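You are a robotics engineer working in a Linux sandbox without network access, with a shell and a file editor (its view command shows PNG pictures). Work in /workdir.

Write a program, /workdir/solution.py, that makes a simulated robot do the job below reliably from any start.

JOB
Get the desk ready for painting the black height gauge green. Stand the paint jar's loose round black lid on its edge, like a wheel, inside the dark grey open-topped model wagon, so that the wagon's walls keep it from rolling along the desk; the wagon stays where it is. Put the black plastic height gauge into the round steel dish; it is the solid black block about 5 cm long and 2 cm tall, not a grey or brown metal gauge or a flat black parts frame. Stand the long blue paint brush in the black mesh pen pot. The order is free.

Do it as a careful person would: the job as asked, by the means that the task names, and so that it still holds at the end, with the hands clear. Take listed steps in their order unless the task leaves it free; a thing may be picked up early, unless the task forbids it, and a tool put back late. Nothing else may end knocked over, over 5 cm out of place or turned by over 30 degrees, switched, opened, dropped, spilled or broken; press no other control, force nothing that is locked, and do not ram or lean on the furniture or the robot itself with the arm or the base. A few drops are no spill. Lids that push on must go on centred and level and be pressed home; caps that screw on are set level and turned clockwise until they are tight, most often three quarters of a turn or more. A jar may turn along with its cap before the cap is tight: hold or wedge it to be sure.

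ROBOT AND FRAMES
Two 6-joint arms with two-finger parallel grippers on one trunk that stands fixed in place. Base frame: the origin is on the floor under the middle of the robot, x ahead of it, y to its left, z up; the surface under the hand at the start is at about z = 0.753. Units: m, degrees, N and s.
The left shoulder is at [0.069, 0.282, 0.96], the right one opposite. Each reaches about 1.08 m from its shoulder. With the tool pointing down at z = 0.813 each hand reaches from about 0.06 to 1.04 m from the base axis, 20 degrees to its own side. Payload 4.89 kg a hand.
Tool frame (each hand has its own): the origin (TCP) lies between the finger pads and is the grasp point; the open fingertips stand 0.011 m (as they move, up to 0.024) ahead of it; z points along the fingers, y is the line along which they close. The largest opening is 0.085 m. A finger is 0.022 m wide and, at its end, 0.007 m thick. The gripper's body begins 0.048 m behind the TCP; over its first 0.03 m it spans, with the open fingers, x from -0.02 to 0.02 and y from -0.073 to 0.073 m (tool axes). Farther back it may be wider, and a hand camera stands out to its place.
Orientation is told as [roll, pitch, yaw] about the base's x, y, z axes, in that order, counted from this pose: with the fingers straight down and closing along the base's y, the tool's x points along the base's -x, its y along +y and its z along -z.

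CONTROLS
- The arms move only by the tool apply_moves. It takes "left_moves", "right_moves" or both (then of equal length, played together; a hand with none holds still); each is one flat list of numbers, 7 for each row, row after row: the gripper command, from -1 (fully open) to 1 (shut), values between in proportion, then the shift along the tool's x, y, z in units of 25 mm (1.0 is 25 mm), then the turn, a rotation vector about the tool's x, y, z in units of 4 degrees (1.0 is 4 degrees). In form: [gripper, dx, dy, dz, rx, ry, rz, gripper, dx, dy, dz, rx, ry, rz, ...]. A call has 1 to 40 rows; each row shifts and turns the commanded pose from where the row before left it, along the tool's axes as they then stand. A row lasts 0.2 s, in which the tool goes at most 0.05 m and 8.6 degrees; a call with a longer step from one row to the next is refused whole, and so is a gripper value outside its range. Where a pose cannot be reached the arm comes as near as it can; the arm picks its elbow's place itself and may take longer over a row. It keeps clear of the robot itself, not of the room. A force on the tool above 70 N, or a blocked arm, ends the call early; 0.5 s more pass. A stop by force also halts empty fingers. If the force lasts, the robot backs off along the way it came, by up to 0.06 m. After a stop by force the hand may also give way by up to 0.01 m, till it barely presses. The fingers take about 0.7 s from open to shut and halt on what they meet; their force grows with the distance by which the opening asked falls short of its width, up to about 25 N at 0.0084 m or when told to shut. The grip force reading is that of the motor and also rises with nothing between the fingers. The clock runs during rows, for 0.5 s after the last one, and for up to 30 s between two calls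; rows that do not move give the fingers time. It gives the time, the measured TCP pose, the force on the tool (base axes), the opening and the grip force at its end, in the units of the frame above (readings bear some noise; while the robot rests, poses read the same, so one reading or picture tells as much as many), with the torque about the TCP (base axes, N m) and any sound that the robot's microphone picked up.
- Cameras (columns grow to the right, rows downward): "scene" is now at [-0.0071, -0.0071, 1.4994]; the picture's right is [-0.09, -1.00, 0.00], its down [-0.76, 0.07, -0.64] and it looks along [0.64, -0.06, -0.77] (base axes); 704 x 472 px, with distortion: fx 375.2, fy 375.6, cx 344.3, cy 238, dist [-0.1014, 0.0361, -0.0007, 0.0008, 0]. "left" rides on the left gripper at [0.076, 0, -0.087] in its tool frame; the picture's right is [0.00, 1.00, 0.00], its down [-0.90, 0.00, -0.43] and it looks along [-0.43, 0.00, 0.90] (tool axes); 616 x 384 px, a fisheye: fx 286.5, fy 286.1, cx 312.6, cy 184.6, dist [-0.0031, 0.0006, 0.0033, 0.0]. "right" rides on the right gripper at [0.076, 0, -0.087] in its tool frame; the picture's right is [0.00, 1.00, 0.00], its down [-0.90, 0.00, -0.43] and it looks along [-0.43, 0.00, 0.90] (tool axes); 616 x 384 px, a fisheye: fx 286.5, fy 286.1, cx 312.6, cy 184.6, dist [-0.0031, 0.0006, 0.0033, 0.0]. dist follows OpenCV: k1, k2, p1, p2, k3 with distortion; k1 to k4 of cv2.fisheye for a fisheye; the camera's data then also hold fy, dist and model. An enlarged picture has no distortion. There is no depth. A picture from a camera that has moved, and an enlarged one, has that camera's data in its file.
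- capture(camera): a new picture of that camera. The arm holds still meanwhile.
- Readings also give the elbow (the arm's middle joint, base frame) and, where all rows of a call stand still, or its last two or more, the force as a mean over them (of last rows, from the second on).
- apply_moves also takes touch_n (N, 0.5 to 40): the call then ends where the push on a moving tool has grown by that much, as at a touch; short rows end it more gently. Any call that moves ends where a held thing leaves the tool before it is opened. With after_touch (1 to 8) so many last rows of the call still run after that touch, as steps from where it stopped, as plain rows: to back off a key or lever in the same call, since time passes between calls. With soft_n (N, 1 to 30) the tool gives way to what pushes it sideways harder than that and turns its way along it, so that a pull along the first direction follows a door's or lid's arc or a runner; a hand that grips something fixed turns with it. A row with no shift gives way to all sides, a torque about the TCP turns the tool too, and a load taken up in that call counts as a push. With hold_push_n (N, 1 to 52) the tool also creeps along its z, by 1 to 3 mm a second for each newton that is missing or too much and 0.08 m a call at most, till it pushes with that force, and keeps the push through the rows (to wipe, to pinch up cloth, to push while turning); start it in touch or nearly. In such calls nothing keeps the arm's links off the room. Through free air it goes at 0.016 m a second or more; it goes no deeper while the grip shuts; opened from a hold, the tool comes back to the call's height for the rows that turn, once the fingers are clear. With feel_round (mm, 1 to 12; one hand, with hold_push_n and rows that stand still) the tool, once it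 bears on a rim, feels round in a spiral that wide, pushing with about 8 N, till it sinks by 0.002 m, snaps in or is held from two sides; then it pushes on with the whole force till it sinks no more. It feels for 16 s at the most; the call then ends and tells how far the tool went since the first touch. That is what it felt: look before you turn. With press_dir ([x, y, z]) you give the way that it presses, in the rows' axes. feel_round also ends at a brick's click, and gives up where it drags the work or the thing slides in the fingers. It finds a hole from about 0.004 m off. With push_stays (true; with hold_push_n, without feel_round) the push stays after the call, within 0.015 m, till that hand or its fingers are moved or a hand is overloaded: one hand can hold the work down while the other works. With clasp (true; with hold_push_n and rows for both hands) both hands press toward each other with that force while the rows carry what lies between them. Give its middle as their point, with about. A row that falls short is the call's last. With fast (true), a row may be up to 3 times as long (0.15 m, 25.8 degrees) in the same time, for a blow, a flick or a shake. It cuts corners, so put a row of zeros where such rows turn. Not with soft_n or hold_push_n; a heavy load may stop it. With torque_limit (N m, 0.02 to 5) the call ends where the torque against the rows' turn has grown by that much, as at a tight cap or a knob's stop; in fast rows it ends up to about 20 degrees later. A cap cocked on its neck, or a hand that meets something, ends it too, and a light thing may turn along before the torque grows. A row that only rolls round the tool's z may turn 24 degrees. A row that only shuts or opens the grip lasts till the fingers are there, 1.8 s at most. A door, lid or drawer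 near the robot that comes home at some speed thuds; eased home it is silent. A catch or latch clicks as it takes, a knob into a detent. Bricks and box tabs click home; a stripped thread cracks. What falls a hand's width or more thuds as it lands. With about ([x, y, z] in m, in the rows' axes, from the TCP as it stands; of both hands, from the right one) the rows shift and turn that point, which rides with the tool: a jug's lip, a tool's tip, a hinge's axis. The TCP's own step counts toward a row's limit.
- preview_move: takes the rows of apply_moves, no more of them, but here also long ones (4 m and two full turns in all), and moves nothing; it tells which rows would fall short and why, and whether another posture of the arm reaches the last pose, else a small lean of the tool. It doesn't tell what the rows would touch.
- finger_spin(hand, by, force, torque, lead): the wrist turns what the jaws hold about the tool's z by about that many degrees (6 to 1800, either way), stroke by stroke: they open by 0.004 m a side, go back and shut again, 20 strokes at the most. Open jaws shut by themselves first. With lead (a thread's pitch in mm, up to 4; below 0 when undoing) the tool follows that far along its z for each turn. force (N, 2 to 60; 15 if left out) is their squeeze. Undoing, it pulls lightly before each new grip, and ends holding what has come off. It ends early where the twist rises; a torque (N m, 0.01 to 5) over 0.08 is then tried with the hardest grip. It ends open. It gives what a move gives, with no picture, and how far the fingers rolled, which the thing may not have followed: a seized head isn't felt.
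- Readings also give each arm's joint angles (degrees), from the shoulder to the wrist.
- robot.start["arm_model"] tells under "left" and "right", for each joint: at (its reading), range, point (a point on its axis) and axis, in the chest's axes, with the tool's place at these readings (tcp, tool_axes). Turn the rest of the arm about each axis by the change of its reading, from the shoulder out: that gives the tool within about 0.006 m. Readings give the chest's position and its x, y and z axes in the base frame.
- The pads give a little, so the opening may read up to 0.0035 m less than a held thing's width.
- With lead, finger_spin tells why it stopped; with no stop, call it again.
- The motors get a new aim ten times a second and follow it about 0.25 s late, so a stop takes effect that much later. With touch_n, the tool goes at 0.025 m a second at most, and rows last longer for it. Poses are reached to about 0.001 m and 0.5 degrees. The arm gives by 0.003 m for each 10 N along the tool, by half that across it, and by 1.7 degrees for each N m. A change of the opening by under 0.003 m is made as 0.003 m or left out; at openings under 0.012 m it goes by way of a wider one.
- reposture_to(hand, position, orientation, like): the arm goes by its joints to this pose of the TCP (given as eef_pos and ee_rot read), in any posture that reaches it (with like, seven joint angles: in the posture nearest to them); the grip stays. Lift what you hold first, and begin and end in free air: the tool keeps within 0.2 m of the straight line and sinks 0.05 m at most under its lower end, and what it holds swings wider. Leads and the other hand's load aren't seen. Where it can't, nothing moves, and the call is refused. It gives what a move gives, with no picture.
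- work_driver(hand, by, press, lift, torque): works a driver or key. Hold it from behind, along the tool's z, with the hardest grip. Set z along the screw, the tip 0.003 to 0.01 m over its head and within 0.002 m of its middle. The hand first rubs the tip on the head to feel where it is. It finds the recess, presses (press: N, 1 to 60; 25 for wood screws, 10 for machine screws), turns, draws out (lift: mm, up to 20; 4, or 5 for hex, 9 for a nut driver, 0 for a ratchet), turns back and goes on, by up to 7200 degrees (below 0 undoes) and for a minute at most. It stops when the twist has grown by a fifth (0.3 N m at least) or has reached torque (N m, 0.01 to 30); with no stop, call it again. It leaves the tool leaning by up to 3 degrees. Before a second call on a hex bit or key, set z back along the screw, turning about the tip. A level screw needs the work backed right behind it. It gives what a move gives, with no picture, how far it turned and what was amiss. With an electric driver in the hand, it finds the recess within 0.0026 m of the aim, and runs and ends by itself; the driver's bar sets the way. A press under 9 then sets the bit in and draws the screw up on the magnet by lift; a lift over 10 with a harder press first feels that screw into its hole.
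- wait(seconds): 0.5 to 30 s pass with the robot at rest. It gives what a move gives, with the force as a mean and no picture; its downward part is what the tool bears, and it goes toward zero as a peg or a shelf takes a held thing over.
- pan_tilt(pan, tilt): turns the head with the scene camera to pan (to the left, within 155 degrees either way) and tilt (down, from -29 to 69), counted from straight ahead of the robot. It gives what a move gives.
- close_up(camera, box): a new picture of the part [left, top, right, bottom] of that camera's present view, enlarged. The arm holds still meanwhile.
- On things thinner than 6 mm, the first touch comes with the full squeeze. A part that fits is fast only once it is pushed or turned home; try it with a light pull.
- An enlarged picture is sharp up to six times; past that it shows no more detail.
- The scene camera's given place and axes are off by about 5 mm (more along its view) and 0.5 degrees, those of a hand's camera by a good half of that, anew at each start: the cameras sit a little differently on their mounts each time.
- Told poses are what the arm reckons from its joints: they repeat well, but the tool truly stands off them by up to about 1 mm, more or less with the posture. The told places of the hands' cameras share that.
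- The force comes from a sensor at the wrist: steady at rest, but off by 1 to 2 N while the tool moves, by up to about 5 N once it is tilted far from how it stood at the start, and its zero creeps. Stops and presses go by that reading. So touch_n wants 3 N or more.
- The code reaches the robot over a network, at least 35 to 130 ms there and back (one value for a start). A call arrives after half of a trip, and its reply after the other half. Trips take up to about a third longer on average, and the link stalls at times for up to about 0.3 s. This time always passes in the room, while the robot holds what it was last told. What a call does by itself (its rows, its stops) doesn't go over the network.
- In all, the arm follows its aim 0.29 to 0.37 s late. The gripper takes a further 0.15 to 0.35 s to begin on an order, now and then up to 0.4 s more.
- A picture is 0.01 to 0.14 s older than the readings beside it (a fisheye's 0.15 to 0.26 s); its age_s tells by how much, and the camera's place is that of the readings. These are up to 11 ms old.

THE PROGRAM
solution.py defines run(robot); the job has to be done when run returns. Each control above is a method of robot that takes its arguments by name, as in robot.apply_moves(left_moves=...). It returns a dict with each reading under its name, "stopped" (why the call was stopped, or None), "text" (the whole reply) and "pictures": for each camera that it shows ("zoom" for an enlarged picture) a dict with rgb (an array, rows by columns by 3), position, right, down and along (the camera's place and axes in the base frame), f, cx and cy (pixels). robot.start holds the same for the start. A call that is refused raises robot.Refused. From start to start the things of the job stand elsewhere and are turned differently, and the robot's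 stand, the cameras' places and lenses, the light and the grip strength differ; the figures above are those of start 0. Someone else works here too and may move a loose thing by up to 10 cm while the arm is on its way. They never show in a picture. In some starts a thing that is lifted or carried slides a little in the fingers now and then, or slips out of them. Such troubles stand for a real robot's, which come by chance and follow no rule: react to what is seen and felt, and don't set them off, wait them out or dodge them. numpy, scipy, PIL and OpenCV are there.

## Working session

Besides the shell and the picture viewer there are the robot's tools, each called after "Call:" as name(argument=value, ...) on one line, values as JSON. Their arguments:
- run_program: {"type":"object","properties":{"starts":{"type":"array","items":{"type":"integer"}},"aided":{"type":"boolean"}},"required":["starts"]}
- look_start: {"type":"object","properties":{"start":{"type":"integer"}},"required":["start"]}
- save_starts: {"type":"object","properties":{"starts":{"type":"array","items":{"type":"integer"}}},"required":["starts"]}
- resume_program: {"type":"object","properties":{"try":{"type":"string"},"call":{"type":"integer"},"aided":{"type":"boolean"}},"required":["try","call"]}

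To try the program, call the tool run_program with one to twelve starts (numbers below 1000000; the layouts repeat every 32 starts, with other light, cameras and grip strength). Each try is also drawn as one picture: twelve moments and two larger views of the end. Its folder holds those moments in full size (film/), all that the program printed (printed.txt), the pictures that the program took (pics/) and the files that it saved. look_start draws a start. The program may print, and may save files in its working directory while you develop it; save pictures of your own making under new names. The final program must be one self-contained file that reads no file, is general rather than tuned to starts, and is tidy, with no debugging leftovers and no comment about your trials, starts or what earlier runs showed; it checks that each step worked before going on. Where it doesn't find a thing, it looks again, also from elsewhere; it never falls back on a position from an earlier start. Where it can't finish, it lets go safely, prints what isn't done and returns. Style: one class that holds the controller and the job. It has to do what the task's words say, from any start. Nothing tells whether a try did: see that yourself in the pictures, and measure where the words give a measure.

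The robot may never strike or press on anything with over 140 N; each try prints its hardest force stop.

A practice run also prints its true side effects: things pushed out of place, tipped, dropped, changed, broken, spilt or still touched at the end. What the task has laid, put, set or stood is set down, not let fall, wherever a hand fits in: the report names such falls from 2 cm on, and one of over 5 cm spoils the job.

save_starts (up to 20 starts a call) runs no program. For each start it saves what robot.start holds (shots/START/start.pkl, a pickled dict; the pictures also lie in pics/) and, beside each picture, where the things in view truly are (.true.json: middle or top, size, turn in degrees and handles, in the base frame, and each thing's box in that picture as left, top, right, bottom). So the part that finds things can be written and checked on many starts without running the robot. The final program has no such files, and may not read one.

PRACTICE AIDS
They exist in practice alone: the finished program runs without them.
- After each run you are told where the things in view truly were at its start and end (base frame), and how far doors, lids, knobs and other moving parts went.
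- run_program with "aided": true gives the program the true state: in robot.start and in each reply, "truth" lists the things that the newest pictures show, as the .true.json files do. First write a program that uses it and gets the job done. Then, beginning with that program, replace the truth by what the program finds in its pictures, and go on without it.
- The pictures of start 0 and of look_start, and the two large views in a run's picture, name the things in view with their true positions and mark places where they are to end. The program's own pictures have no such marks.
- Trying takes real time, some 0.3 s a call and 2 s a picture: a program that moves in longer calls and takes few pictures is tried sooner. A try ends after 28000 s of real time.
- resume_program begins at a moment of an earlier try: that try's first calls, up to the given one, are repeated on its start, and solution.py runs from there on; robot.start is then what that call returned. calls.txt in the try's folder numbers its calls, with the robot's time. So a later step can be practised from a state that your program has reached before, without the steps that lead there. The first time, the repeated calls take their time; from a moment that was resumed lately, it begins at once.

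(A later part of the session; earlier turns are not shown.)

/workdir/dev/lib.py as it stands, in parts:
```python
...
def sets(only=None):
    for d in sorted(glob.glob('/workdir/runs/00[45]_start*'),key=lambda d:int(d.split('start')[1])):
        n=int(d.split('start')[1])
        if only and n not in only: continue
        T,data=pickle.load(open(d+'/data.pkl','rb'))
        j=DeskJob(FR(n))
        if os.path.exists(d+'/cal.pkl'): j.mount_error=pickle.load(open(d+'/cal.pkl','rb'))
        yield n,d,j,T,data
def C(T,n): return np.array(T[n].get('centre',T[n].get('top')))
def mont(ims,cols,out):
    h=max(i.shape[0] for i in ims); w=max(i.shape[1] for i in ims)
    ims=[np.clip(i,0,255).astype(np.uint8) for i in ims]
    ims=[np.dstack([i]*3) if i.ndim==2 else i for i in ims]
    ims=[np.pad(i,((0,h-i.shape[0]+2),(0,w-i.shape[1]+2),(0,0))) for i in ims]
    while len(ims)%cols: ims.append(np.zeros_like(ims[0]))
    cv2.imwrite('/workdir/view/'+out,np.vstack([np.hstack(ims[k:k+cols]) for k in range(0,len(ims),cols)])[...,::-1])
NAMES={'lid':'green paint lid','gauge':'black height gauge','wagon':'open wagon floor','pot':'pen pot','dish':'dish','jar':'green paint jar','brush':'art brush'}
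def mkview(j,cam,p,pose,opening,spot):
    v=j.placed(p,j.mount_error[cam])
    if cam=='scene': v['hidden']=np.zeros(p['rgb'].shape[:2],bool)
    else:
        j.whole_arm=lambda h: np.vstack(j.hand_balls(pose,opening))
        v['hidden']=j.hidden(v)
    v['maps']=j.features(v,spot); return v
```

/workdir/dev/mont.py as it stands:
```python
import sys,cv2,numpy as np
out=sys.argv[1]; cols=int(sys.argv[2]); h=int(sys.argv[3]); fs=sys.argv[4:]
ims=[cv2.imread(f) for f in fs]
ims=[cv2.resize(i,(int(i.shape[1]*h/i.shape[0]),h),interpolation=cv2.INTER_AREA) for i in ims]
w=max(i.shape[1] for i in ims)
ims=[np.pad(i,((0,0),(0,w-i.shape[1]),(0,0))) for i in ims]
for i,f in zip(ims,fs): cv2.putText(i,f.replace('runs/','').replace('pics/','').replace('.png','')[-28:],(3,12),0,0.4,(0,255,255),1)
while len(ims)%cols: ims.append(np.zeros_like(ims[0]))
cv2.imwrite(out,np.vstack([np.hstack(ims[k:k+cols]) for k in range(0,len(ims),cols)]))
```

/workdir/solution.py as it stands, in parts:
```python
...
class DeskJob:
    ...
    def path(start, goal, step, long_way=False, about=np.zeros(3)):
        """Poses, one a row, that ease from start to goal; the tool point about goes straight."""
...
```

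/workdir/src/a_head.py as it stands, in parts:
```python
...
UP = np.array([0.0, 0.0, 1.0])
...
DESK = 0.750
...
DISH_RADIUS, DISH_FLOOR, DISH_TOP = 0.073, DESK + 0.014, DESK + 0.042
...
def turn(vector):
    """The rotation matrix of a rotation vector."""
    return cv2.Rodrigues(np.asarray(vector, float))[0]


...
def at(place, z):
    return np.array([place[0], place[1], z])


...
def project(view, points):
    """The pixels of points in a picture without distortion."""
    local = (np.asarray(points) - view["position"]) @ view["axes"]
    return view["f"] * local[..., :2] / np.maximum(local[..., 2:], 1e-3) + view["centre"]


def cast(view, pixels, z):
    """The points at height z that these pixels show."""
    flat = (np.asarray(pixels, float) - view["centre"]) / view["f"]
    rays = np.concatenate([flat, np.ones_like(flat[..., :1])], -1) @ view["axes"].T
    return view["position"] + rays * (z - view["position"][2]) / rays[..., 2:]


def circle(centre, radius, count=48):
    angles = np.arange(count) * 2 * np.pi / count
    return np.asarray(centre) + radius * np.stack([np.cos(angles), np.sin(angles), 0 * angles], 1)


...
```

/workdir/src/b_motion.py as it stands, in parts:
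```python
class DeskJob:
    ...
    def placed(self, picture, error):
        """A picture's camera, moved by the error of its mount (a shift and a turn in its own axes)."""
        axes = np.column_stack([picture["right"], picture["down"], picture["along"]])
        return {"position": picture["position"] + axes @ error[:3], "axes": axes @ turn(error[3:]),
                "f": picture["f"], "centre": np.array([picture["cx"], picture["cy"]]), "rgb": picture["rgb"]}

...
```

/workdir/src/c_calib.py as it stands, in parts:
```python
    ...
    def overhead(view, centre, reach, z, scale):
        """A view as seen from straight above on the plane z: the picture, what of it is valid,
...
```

View /workdir/start0/pics/000_scene.png

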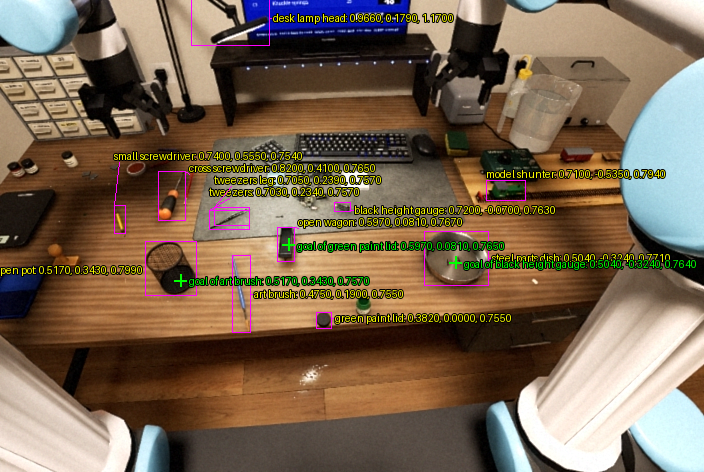

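```bash
cd /workdir && cat runs/003_start0/solution.py; cat dev/t_v.py; python3 -c "
import json
d=json.load(open('shots/0/pics/000_scene.true.json')) if __import__('os').path.exists('shots/0/pics/000_scene.true.json') else None
print(d)
"; ls shots/0 shots/0/*
```

```text
import numpy as np, time
from scipy.spatial.transform import Rotation as Rot
R0=np.diag([-1.,1,-1])
def ori(r,p,y): return Rot.from_euler('xyz',[r,p,y],degrees=True).as_matrix()@R0
def tip(w): return 0.011+0.05715*(np.sqrt(1-(w/0.1143-0.094)**2)-0.760)
class J:
    def __init__(s,robot):
        s.r=robot; s.st=robot.start; s.g={'left':-1,'right':-1}
        s.T={t['name']:t for t in robot.start['truth']}
    def pose(s,h): return np.array(s.st[h+'_eef_pos']),ori(*s.st[h+'_ee_rot'])
    def rows(s,h,p,R,step=0.04,ang=8):
        p0,Ra=s.pose(h); rv=Rot.from_matrix(Ra.T@R).as_rotvec()
        n=int(max(1,np.ceil(np.linalg.norm(p-p0)/step),np.ceil(np.degrees(np.linalg.norm(rv))/ang)))
        out=[]
        for i in range(n):
            Ri=Ra@Rot.from_rotvec(rv*i/n).as_matrix()
            out+=[s.g[h],*(Ri.T@(p-p0)/n/0.025),*(np.degrees(rv)/n/4)]
        return [float(v) for v in out]
    def show(s,h,tag=''):
        print(tag,h,s.st['time_s'],s.st[h+'_eef_pos'],s.st[h+'_ee_rot'],'F',s.st[h+'_force'],'w',s.st[h+'_opening'],s.st[h+'_grasp_force'],s.st[h+'_joint angles'],s.st['stopped'])
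    def go(s,h,p,R,step=0.04,still=2,**k):
        s.st=s.r.apply_moves(**{h+'_moves':s.rows(h,np.array(p),R,step)+[s.g[h],0,0,0,0,0,0]*still},**k)
        s.show(h,'go %s'%np.round(p,4))
    def grip(s,h,w):
        s.g[h]=1-2*w/0.085
        s.st=s.r.apply_moves(**{h+'_moves':[s.g[h],0,0,0,0,0,0]}); s.show(h,'grip %s'%w)
    def wait(s,h,t=0.5):
        s.st=s.r.wait(seconds=t); s.show(h,'wait')
    def truth(s,n):
        r=s.r.capture(camera='scene'); print([t for t in r['truth'] if t['name'] in n])
def run(robot):
    j=J(robot); T=j.T; A,B='right','left'
    c=np.array(T['green paint lid']['centre'])
    j.go(A,[0.45,-0.2,0.86],ori(0,0,0),step=0.048,still=0)
    j.st=robot.apply_moves(right_moves=[-1,0,0,0,0,0,0]); j.show(A,'zero'); j.wait(A); j.wait(A)
    for w in (0.085,0.05,0.03,0.0):
        j.grip(A,w); j.go(A,[0.42,-0.18,0.75+tip(w)+0.008],ori(0,0,0))
        j.go(A,[0.42,-0.18,0.75+tip(w)-0.006],ori(0,0,0),step=0.001,still=0,touch_n=3); print(j.st['text'][:300]); j.wait(A); print('  expected',0.75+tip(w))
        j.go(A,[0.42,-0.18,0.80],ori(0,0,0))
    j.grip(A,0.052)
    j.go(A,[0.42,-0.18,0.87],ori(0,0,0))
    j.go(A,[c[0],c[1],0.87],ori(0,0,90))
    j.go(A,[c[0],c[1],0.79],ori(0,0,90))
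    j.go(A,[c[0],c[1],0.751+tip(0.032)],ori(0,0,90),step=0.005)
    j.grip(A,0); j.wait(A)
    j.go(A,[c[0],c[1],0.82],ori(0,0,90),step=0.01)
    robot.close_up(camera=A,box=[210,150,410,350])
    H=np.array([0.48,0.0,0.84]); s=np.sqrt(.5)
    za=np.array([0,s,-s]); zb=np.array([0,-s,-s])
    xa=zb; RA=np.c_[xa,np.cross(za,xa),za]
    RB=np.c_[np.cross(-za,zb),-za,zb]
    if RB[0,0]>0: RB=RB@np.diag([-1,-1,1])
    print(RA,RB)
    j.go(A,H-za*(tip(0.032)-0.0045),RA,step=0.02)
    j.grip(B,0.024)
    j.go(B,H-zb*(tip(0.011)+0.05),RB)
    robot.close_up(camera=B,box=[210,100,410,300]); robot.close_up(camera=A,box=[210,150,410,350])
    j.go(B,H-zb*(tip(0.011)+0.002),RB,step=0.005,touch_n=5)
    robot.close_up(camera=B,box=[210,150,410,350]); robot.close_up(camera=A,box=[210,150,410,350]); robot.capture(camera='scene')
    j.grip(B,0); j.wait(B); j.show(A)
    j.grip(A,0.05)
    p,R=j.pose(A); j.go(A,p-za*0.06,R,step=0.01); j.show(B)
    j.go(A,[0.45,-0.4,1.0],ori(0,0,0))
    w=T['open wagon floor']; yaw=w['yaw']; f=np.array(w['top'])
    z=f[2]+0.018+tip(0.011)
    j.go(B,[f[0],f[1],z+0.06],ori(0,0,yaw),step=0.02)
    robot.close_up(camera=B,box=[190,90,430,330])
    j.go(B,[f[0],f[1],z+0.006],ori(0,0,yaw),step=0.008)
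    robot.close_up(camera=B,box=[190,90,430,330])
    j.go(B,[f[0],f[1],z-0.004],ori(0,0,yaw),step=0.0007,still=0,touch_n=3); j.wait(B); print('expected',z)
    j.grip(B,0.024)
    j.go(B,[f[0],f[1],z+0.06],ori(0,0,yaw),step=0.01)
    robot.close_up(camera=B,box=[190,90,430,330])
    j.wait(B,3); j.truth(['green paint lid','open wagon'])
from lib import *
ims=[]
for n,d,j,T,data in sets():
    g=T['black height gauge']; c=C(T,'black height gauge'); a=heading(np.radians(g['yaw'])); b=np.cross(UP,a)
    for tag,cam,p,_,_ in data:
        if tag=='black height gauge':
            v=j.placed(p,j.mount_error[cam]); im,val,o=j.overhead(v,c,0.04,0.763,0.0004)
            q=np.array([c+a*s*.022+b*t*.01 for s,t in ((1,1),(1,-1),(-1,-1),(-1,1))]); q=((q-o)[:,:2]/0.0004)
            im=np.ascontiguousarray(im.clip(0,255).astype(np.uint8))
            for k in q: cv2.circle(im,tuple(int(x) for x in k),2,(255,0,0),-1)
            cv2.putText(im,str(n),(2,12),0,.4,(255,255,0)); ims.append(im)
mont(ims,9,'a.png')
{'time_s': 0.0, 'things': [{'name': 'green paint lid', 'centre': [0.382, 0.0, 0.755], 'size': [0.032, 0.032, 0.011], 'yaw': -90.0, 'tilt': 0, 'foot_top_z': [0.75, 0.761], 'box': [316, 312, 331, 328]}, {'name': 'open wagon floor', 'top': [0.597, 0.081, 0.765], 'size': [0.082, 0.028], 'yaw': -3.0}, {'name': 'black height gauge', 'centre': [0.72, -0.07, 0.763], 'size': [0.044, 0.02, 0.02], 'yaw': 57.0, 'tilt': 0, 'foot_top_z': [0.753, 0.773], 'box': [334, 202, 350, 211]}, {'name': 'dish', 'top': [0.504, -0.324, 0.764], 'size': [0.094, 0.094], 'yaw': -31.0}, {'name': 'art brush', 'centre': [0.475, 0.19, 0.755], 'size': [0.225, 0.009, 0.01], 'yaw': -165.0, 'tilt': 0, 'foot_top_z': [0.75, 0.76], 'box': [232, 255, 250, 332]}, {'name': 'pen pot', 'centre': [0.517, 0.343, 0.799], 'size':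 [0.08, 0.08, 0.098], 'yaw': -153.0, 'tilt': 0, 'foot_top_z': [0.75, 0.848], 'box': [145, 241, 196, 295]}, {'name': 'tweezers', 'centre': [0.703, 0.234, 0.757], 'size': [0.12, 0.006, 0.009], 'yaw': -58.0, 'tilt': 0, 'foot_top_z': [0.753, 0.762], 'box': [209, 210, 249, 229]}, {'name': 'tweezers leg', 'centre': [0.705, 0.239, 0.757], 'moves': 'turns', 'axis': [0.0, 0.0, -1.0], 'pivot': [0.681, 0.274, 0.757], 'now': -0.0, 'shut_open': [0.0, 5.0], 'box': [214, 207, 249, 225]}, {'name': 'sprue offcut', 'centre': [0.502, -0.309, 0.765], 'size': [0.018, 0.007, 0.002], 'yaw': -11.0, 'tilt': 0, 'foot_top_z': [0.764, 0.766]}, {'name': 'desk lamp head', 'centre': [0.966, 0.179, 1.17], 'handles': [[1.078, 0.284, 1.229]], 'moves': 'turns', 'axis': [-0.69, 0.73, 0.0], 'pivot': [1.2, 0.4, 1.27], 'now': -0.0, 'shut_open': [-25.0, 50.0], 'box': [191, -13, 269, 45]}, {'name': 'sprue offcut', 'centre': [0.505, -0.339, 0.765], 'size': [0.024, 0.007, 0.002], 'yaw': 4.0, 'tilt': 0, 'foot_top_z': [0.764, 0.766]}, {'name': 'steel parts dish', 'centre': [0.504, -0.324, 0.771], 'size': [0.15, 0.146, 0.042], 'yaw': -31.0, 'tilt': 0, 'foot_top_z': [0.75, 0.792], 'box': [424, 231, 488, 285]}, {'name': 'cross screwdriver', 'centre': [0.82, 0.41, 0.765], 'size': [0.204, 0.034, 0.031], 'yaw': -4.0, 'tilt': 0, 'foot_top_z': [0.75, 0.781], 'handles': [[0.764, 0.414, 0.765]], 'box': [158, 171, 185, 220]}, {'name': 'open wagon', 'centre': [0.597, 0.081, 0.767], 'size': [0.101, 0.032, 0.025], 'yaw': -3.0, 'tilt': 0, 'foot_top_z': [0.754, 0.779], 'box': [277, 227, 294, 261]}, {'name': 'model shunter', 'centre': [0.71, -0.535, 0.794], 'size': [0.113, 0.033, 0.043], 'yaw': -90.0, 'tilt': 0, 'foot_top_z': [0.773, 0.816], 'box': [486, 180, 525, 200]}, {'name': 'small screwdriver', 'centre': [0.74, 0.555, 0.754],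 'size': [0.124, 0.011, 0.009], 'yaw': 28.0, 'tilt': 1, 'foot_top_z': [0.748, 0.759], 'box': [114, 205, 125, 233]}]}
shots/0/start.pkl

shots/0:
pics
start.pkl

shots/0/pics:
000_left.json
000_left.png
000_left.true.json
000_right.json
000_right.png
000_right.true.json
000_scene.json
000_scene.png
000_scene.true.json
```

```bash
cd /workdir/dev && cat > t_v2.py <<'E'
from lib import *
ims=[]
for n,d,j,T,data in sets([15,0]):
    for tag,cam,p,_,_ in data[:3]: ims.append(p['rgb'])
mont(ims,3,'a.png')
E
python3 t_v2.py; python3 t_v.py; cp ../view/a.png ../view/b.png; python3 t_v2.py
```

```text
(no output)
```

View /workdir/view/a.png

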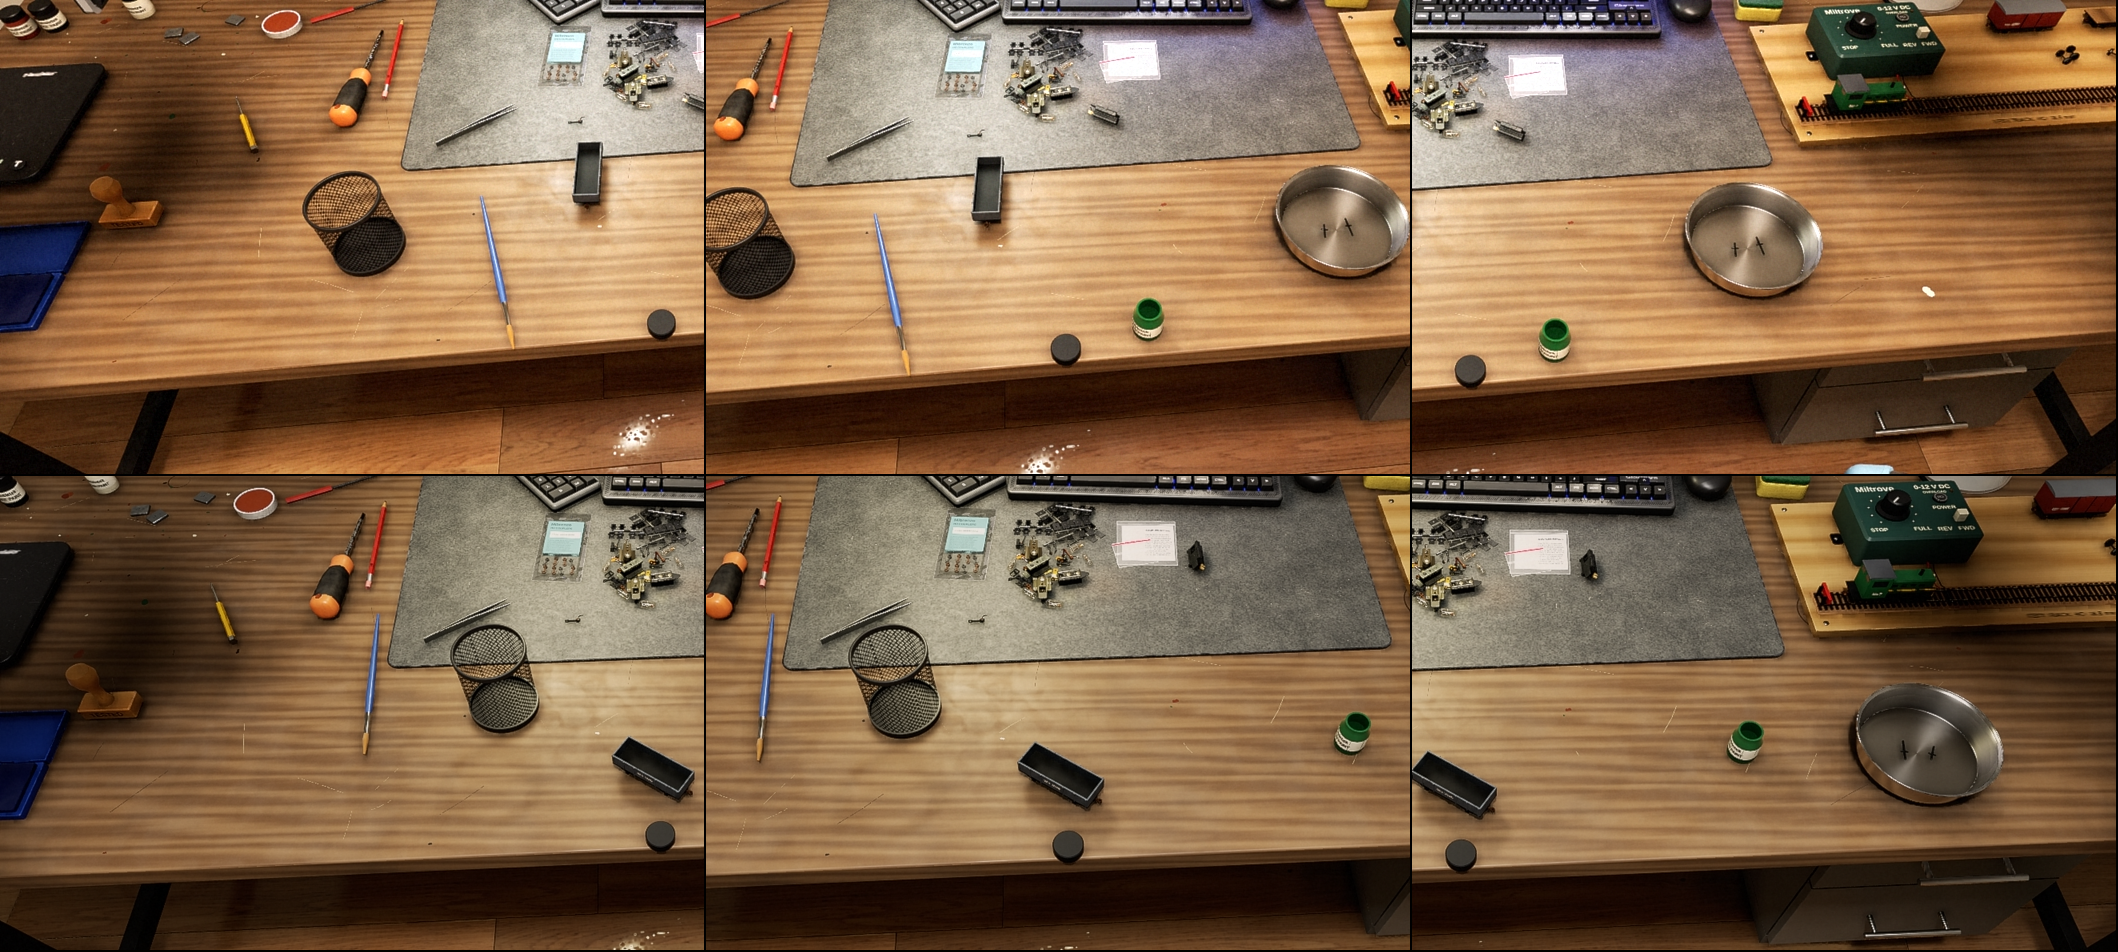

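View /workdir/view/b.png

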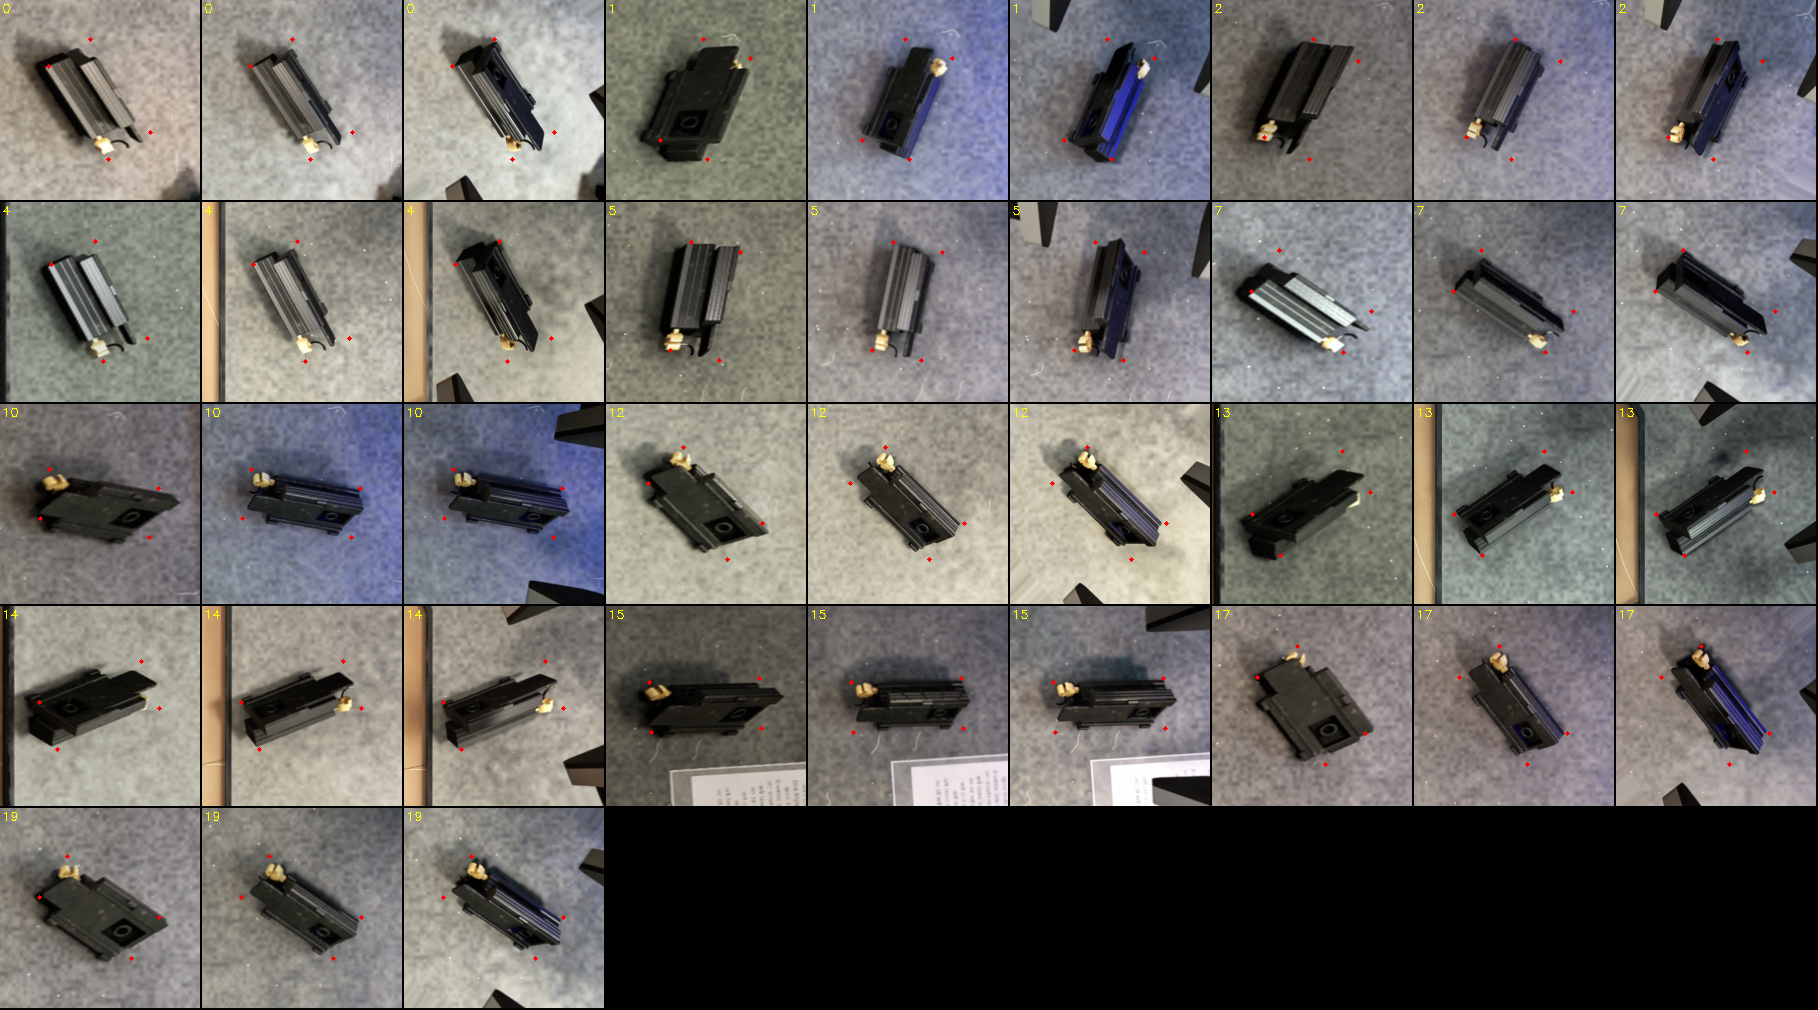

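```bash
cd /workdir/dev && cat > t_c.py <<'E'
from lib import *
def col(v,pts):
    px=project(v,pts).round().astype(int); h,w=v['rgb'].shape[:2]
    ok=(px[:,0]>=0)&(px[:,0]<w)&(px[:,1]>=0)&(px[:,1]<h); px=px[ok]
    return np.median(v['rgb'][px[:,1],px[:,0]].astype(float),0) if len(px) else np.zeros(3)
for n,d,j,T,data in sets():
    c=C(T,NAMES['lid']); out=f'{n:2d}'
    for k,(tag,cam,p,pose,op) in enumerate(data):
        if k==1 or tag==NAMES['lid']:
            v=j.placed(p,j.mount_error[cam])
            a=col(v,circle(at(c,0.761),0.008)); b=col(v,circle(at(c,0.75),0.035)[np.r_[0:12,36:48]])
            f=lambda a:'%3d,%3d,%3d(%.2f)'%(*a,(a[0]-a[2])/(a[0]+a[2]+10))
            out+=' | '+cam[0]+f(a)+' '+f(b)
    print(out)
E
python3 t_c.py; cat > t_v3.py <<'E'
from lib import *
ims=[]
for n,d,j,T,data in sets([15,2,13,5,10,17]):
    c=C(T,NAMES['lid'])
    for k,(tag,cam,p,pose,op) in enumerate(data):
        if k==1 or tag==NAMES['lid']:
            v=mkview(j,cam,p,pose,op,c)
            im,_,_=j.overhead(v,c,0.05,0.756,0.0005); ims.append(im)
            m=np.nan_to_num(v['maps']['black'][1:-1,1:-1],nan=0.5)*255
            im,_,_=j.overhead({**v,'rgb':np.dstack([m]*3)},c,0.05,0.756,0.0005); ims.append(im)
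mont(ims,8,'a.png')
E
python3 t_v3.py
```

```text
 0 | s 79, 72, 64(0.10) 219,173,120(0.28) | s 82, 74, 66(0.10) 219,173,119(0.29) | r 55, 50, 43(0.11) 172,132, 90(0.30) | r 49, 44, 38(0.11) 116, 86, 62(0.29)
 1 | s 68, 69, 62(0.04) 199,171,120(0.24) | s 70, 71, 63(0.05) 196,167,117(0.24) | r 40, 40, 37(0.03) 138,113, 79(0.26) | r 43, 43, 40(0.03) 103, 82, 58(0.27)
 2 | s 62, 59, 52(0.08) 168,140,103(0.23) | s 64, 60, 54(0.08) 165,137,100(0.24) | r 62, 58, 50(0.09) 188,150,102(0.28) | r 49, 46, 39(0.10) 139,102, 69(0.32)
 4 | s 61, 65, 62(-0.01) 186,166,129(0.17) | s 67, 70, 67(-0.00) 187,166,129(0.18) | r 56, 54, 49(0.06) 169,135, 94(0.27) | r 49, 47, 43(0.06) 135,102, 70(0.30)
 5 | s 77, 74, 68(0.06) 206,176,131(0.22) | s 82, 79, 73(0.05) 207,176,132(0.21) | r 53, 51, 47(0.05) 169,133, 97(0.26) | r 52, 51, 46(0.05) 135, 99, 72(0.29)
 7 | s 90, 93, 91(-0.01) 239,213,167(0.17) | s 92, 95, 94(-0.01) 236,207,160(0.19) | r 52, 51, 48(0.03) 178,143,104(0.25) | r 42, 40, 39(0.04) 106, 83, 61(0.25)
10 | s 67, 64, 56(0.08) 193,156,106(0.28) | s 68, 66, 57(0.08) 191,153,103(0.29) | r 38, 38, 33(0.06) 124,102, 69(0.27) | r 32, 31, 28(0.06)  80, 63, 44(0.27)
12 | s 86, 85, 75(0.06) 213,186,141(0.20) | s 89, 87, 77(0.07) 208,181,137(0.20) | r 57, 55, 50(0.06) 181,144,101(0.28) | r 53, 50, 47(0.05) 124, 93, 64(0.30)
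13 | s 55, 57, 53(0.02) 183,155,109(0.24) | s 58, 60, 55(0.02) 181,152,107(0.25) | r 42, 44, 42(0.00) 153,126, 93(0.24) | r 36, 38, 36(0.00) 102, 83, 61(0.24)
14 | s 62, 59, 54(0.06) 183,150,108(0.25) | s 66, 63, 58(0.06) 184,151,108(0.25) | r 54, 50, 44(0.09) 193,145,100(0.31) | r 43, 39, 35(0.09) 115, 83, 57(0.32)
15 | s 60, 56, 50(0.08) 157,121, 83(0.30) | s 60, 56, 50(0.08) 151,117, 78(0.31) | r 47, 44, 40(0.07) 131, 98, 67(0.31) | r 39, 37, 33(0.07)  78, 54, 34(0.36)
17 | s 80, 75, 67(0.08) 216,174,125(0.26) | s 82, 75, 68(0.09) 213,172,124(0.26) | r 56, 50, 45(0.10) 180,133, 93(0.31) | r 48, 41, 37(0.12) 113, 80, 56(0.32)
19 | s 75, 72, 67(0.05) 209,177,131(0.22) | s 80, 77, 71(0.06) 209,178,132(0.22) | r 52, 49, 43(0.08) 174,140, 95(0.28) | r 40, 38, 34(0.07) 120, 92, 63(0.30)
```

View /workdir/view/a.png

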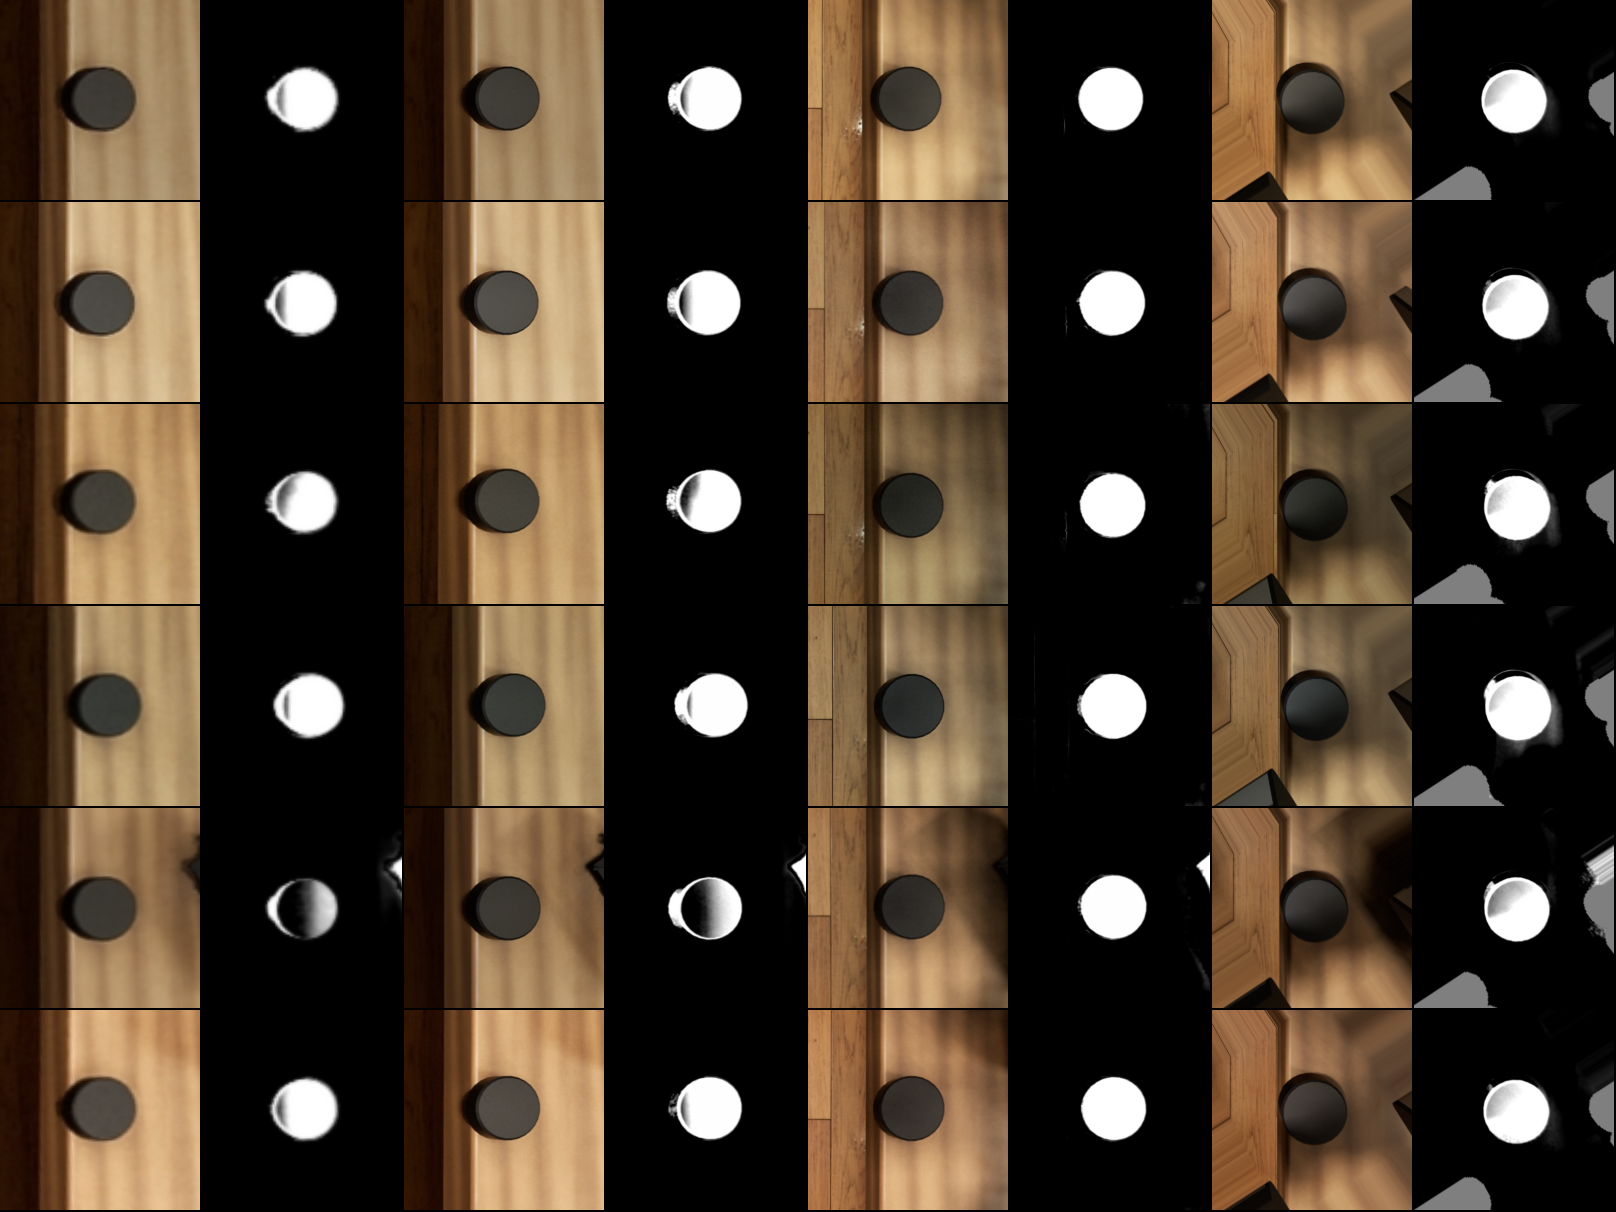

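```bash
cd /workdir && ls runs/003_start0/pics/*.png | head -30; python3 dev/mont.py view/a.png 4 400 runs/003_start0/pics/*zoom*.png; cd dev; cat > t_v4.py <<'E'
from lib import *
ims=[]
def reframe(v,o,R):
    return {**v,'position':R.T@(v['position']-o),'axes':R.T@v['axes']}
for n,d,j,T,data in sets([0,1,2,5,7,13,15,19]):
    c=C(T,NAMES['brush']); R=turn(np.radians(T[NAMES['brush']]['yaw'])*UP)
    for k,(tag,cam,p,pose,op) in enumerate(data):
        if tag==NAMES['brush']:
            v=j.placed(p,j.mount_error[cam])
            im,_,_=j.overhead(reframe(v,c,R),np.zeros(3),(0.14,0.02),0,0.0004); im=np.ascontiguousarray(im.clip(0,255).astype(np.uint8))
            for x in np.arange(-0.12,0.121,0.02): cv2.line(im,(int(350+x/0.0004),0),(int(350+x/0.0004),8 if abs(x)>1e-6 else 20),(255,255,0))
            ims.append(im)
mont(ims,2,'b.png')
E
python3 t_v4.py
```

```text
runs/003_start0/pics/000_left.png
runs/003_start0/pics/000_right.png
runs/003_start0/pics/000_scene.png
runs/003_start0/pics/042_zoom.png
runs/003_start0/pics/047_zoom.png
runs/003_start0/pics/048_zoom.png
runs/003_start0/pics/050_zoom.png
runs/003_start0/pics/051_zoom.png
runs/003_start0/pics/052_scene.png
runs/003_start0/pics/061_zoom.png
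runs/003_start0/pics/063_zoom.png
runs/003_start0/pics/070_zoom.png
runs/003_start0/pics/072_scene.png
```

View /workdir/view/a.png

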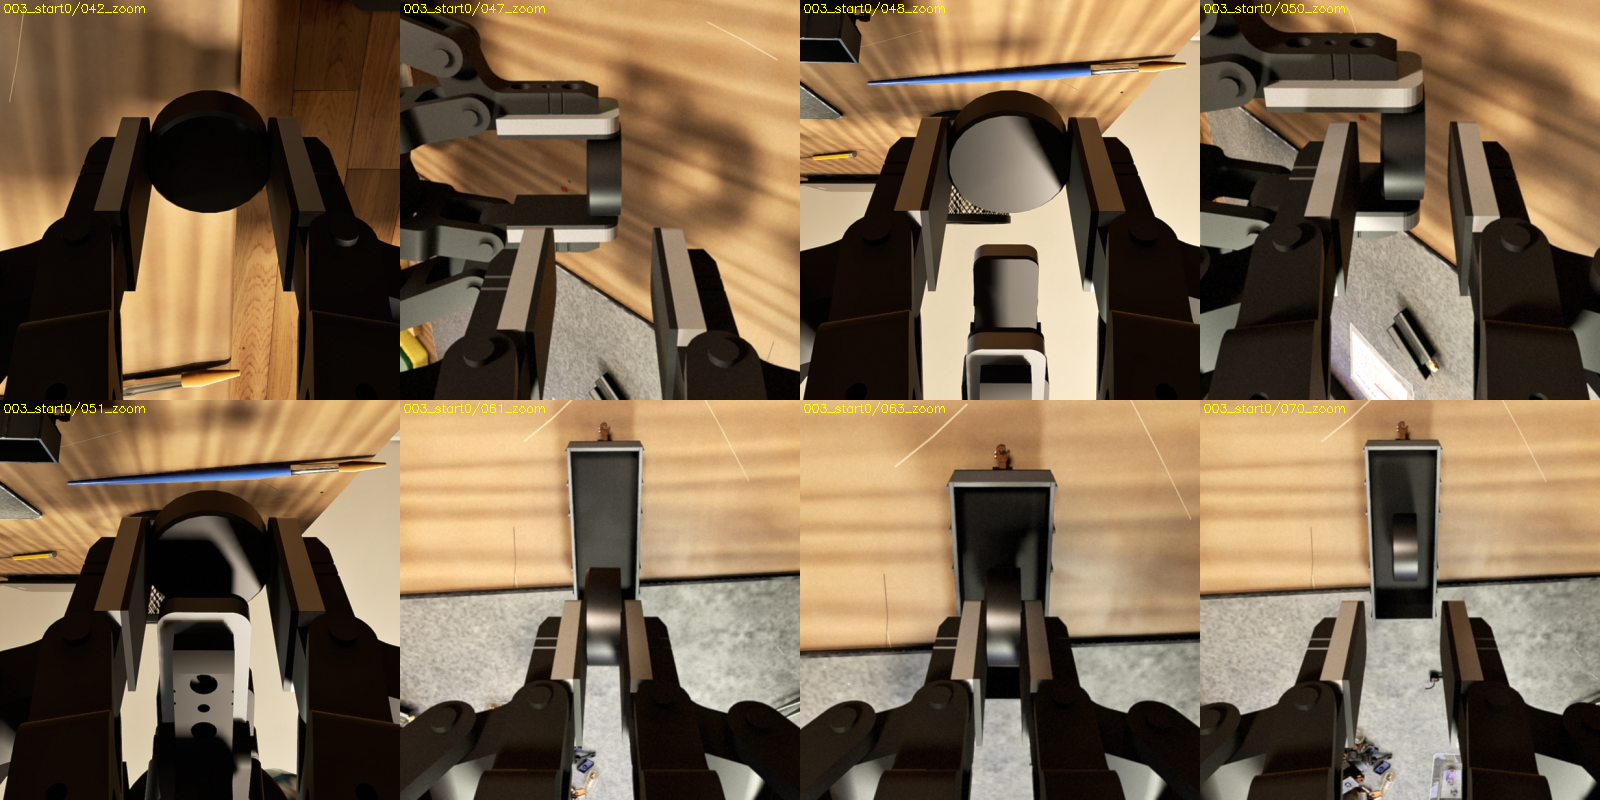

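View /workdir/view/b.png

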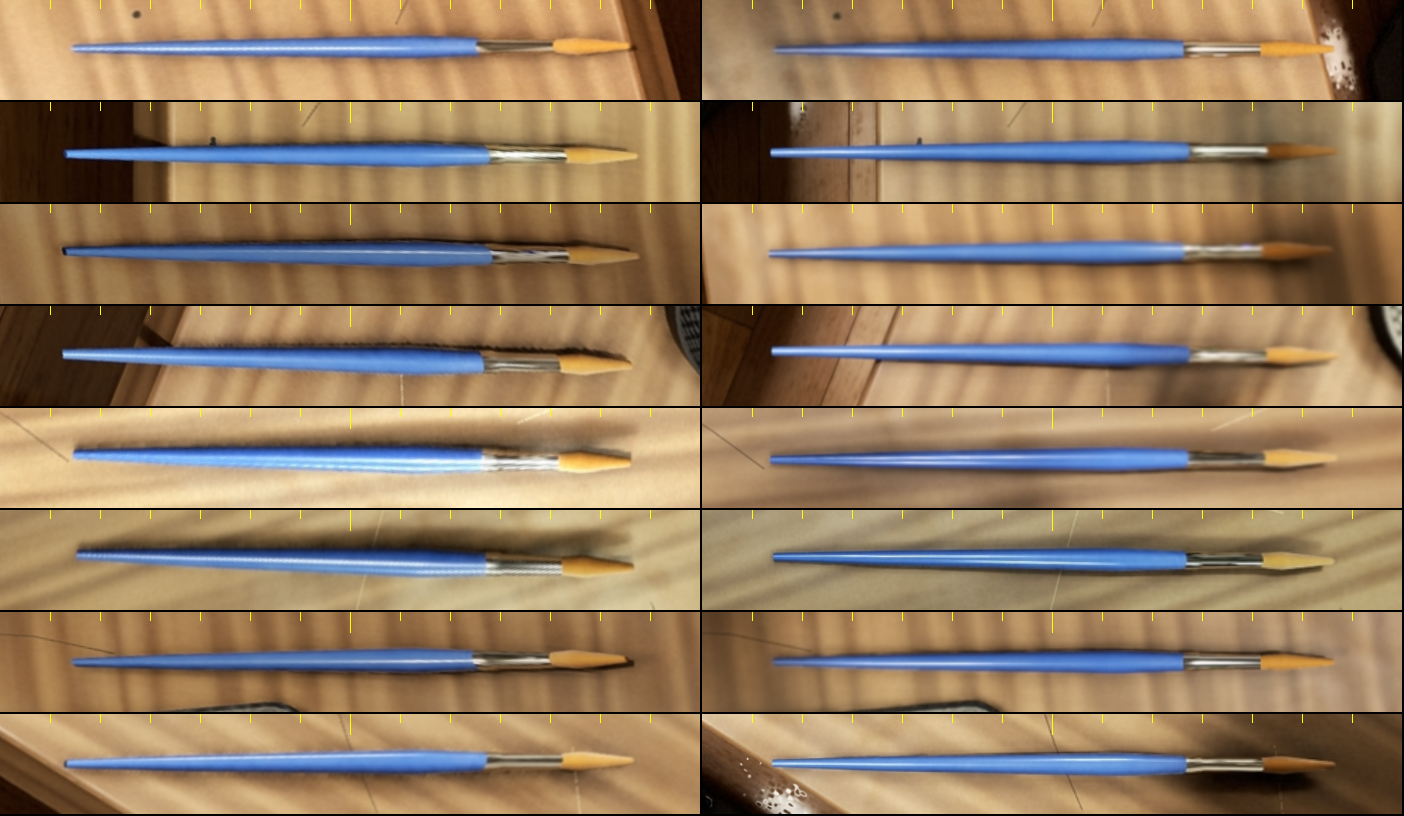

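```bash
cd /workdir/dev; cat > t_v5.py <<'E'
from lib import *
ims=[]
for n,d,j,T,data in sets([0,1,2,5,7,13,15,19]):
    c=C(T,NAMES['dish'])
    for k,(tag,cam,p,pose,op) in enumerate(data):
        if tag==NAMES['dish'] or k==2:
            v=j.placed(p,j.mount_error[cam])
            im,_,o=j.overhead(v,c,0.11,DISH_TOP,0.0007); im=np.ascontiguousarray(im.clip(0,255).astype(np.uint8))
            for r,z,colr in ((0.073,DISH_TOP,(0,255,0)),(0.066,DISH_FLOOR,(0,255,255)),(0.066,DESK,(255,0,0))):
                q=cast(v,project(v,circle(at(c,z),r,24)),DISH_TOP)
                for u in (q-o)[:,:2]/0.0007: cv2.circle(im,tuple(int(round(x)) for x in u),1,colr,-1)
            ims.append(im)
mont(ims,6,'b.png')
E
python3 t_v5.py
```

```text
(no output)
```

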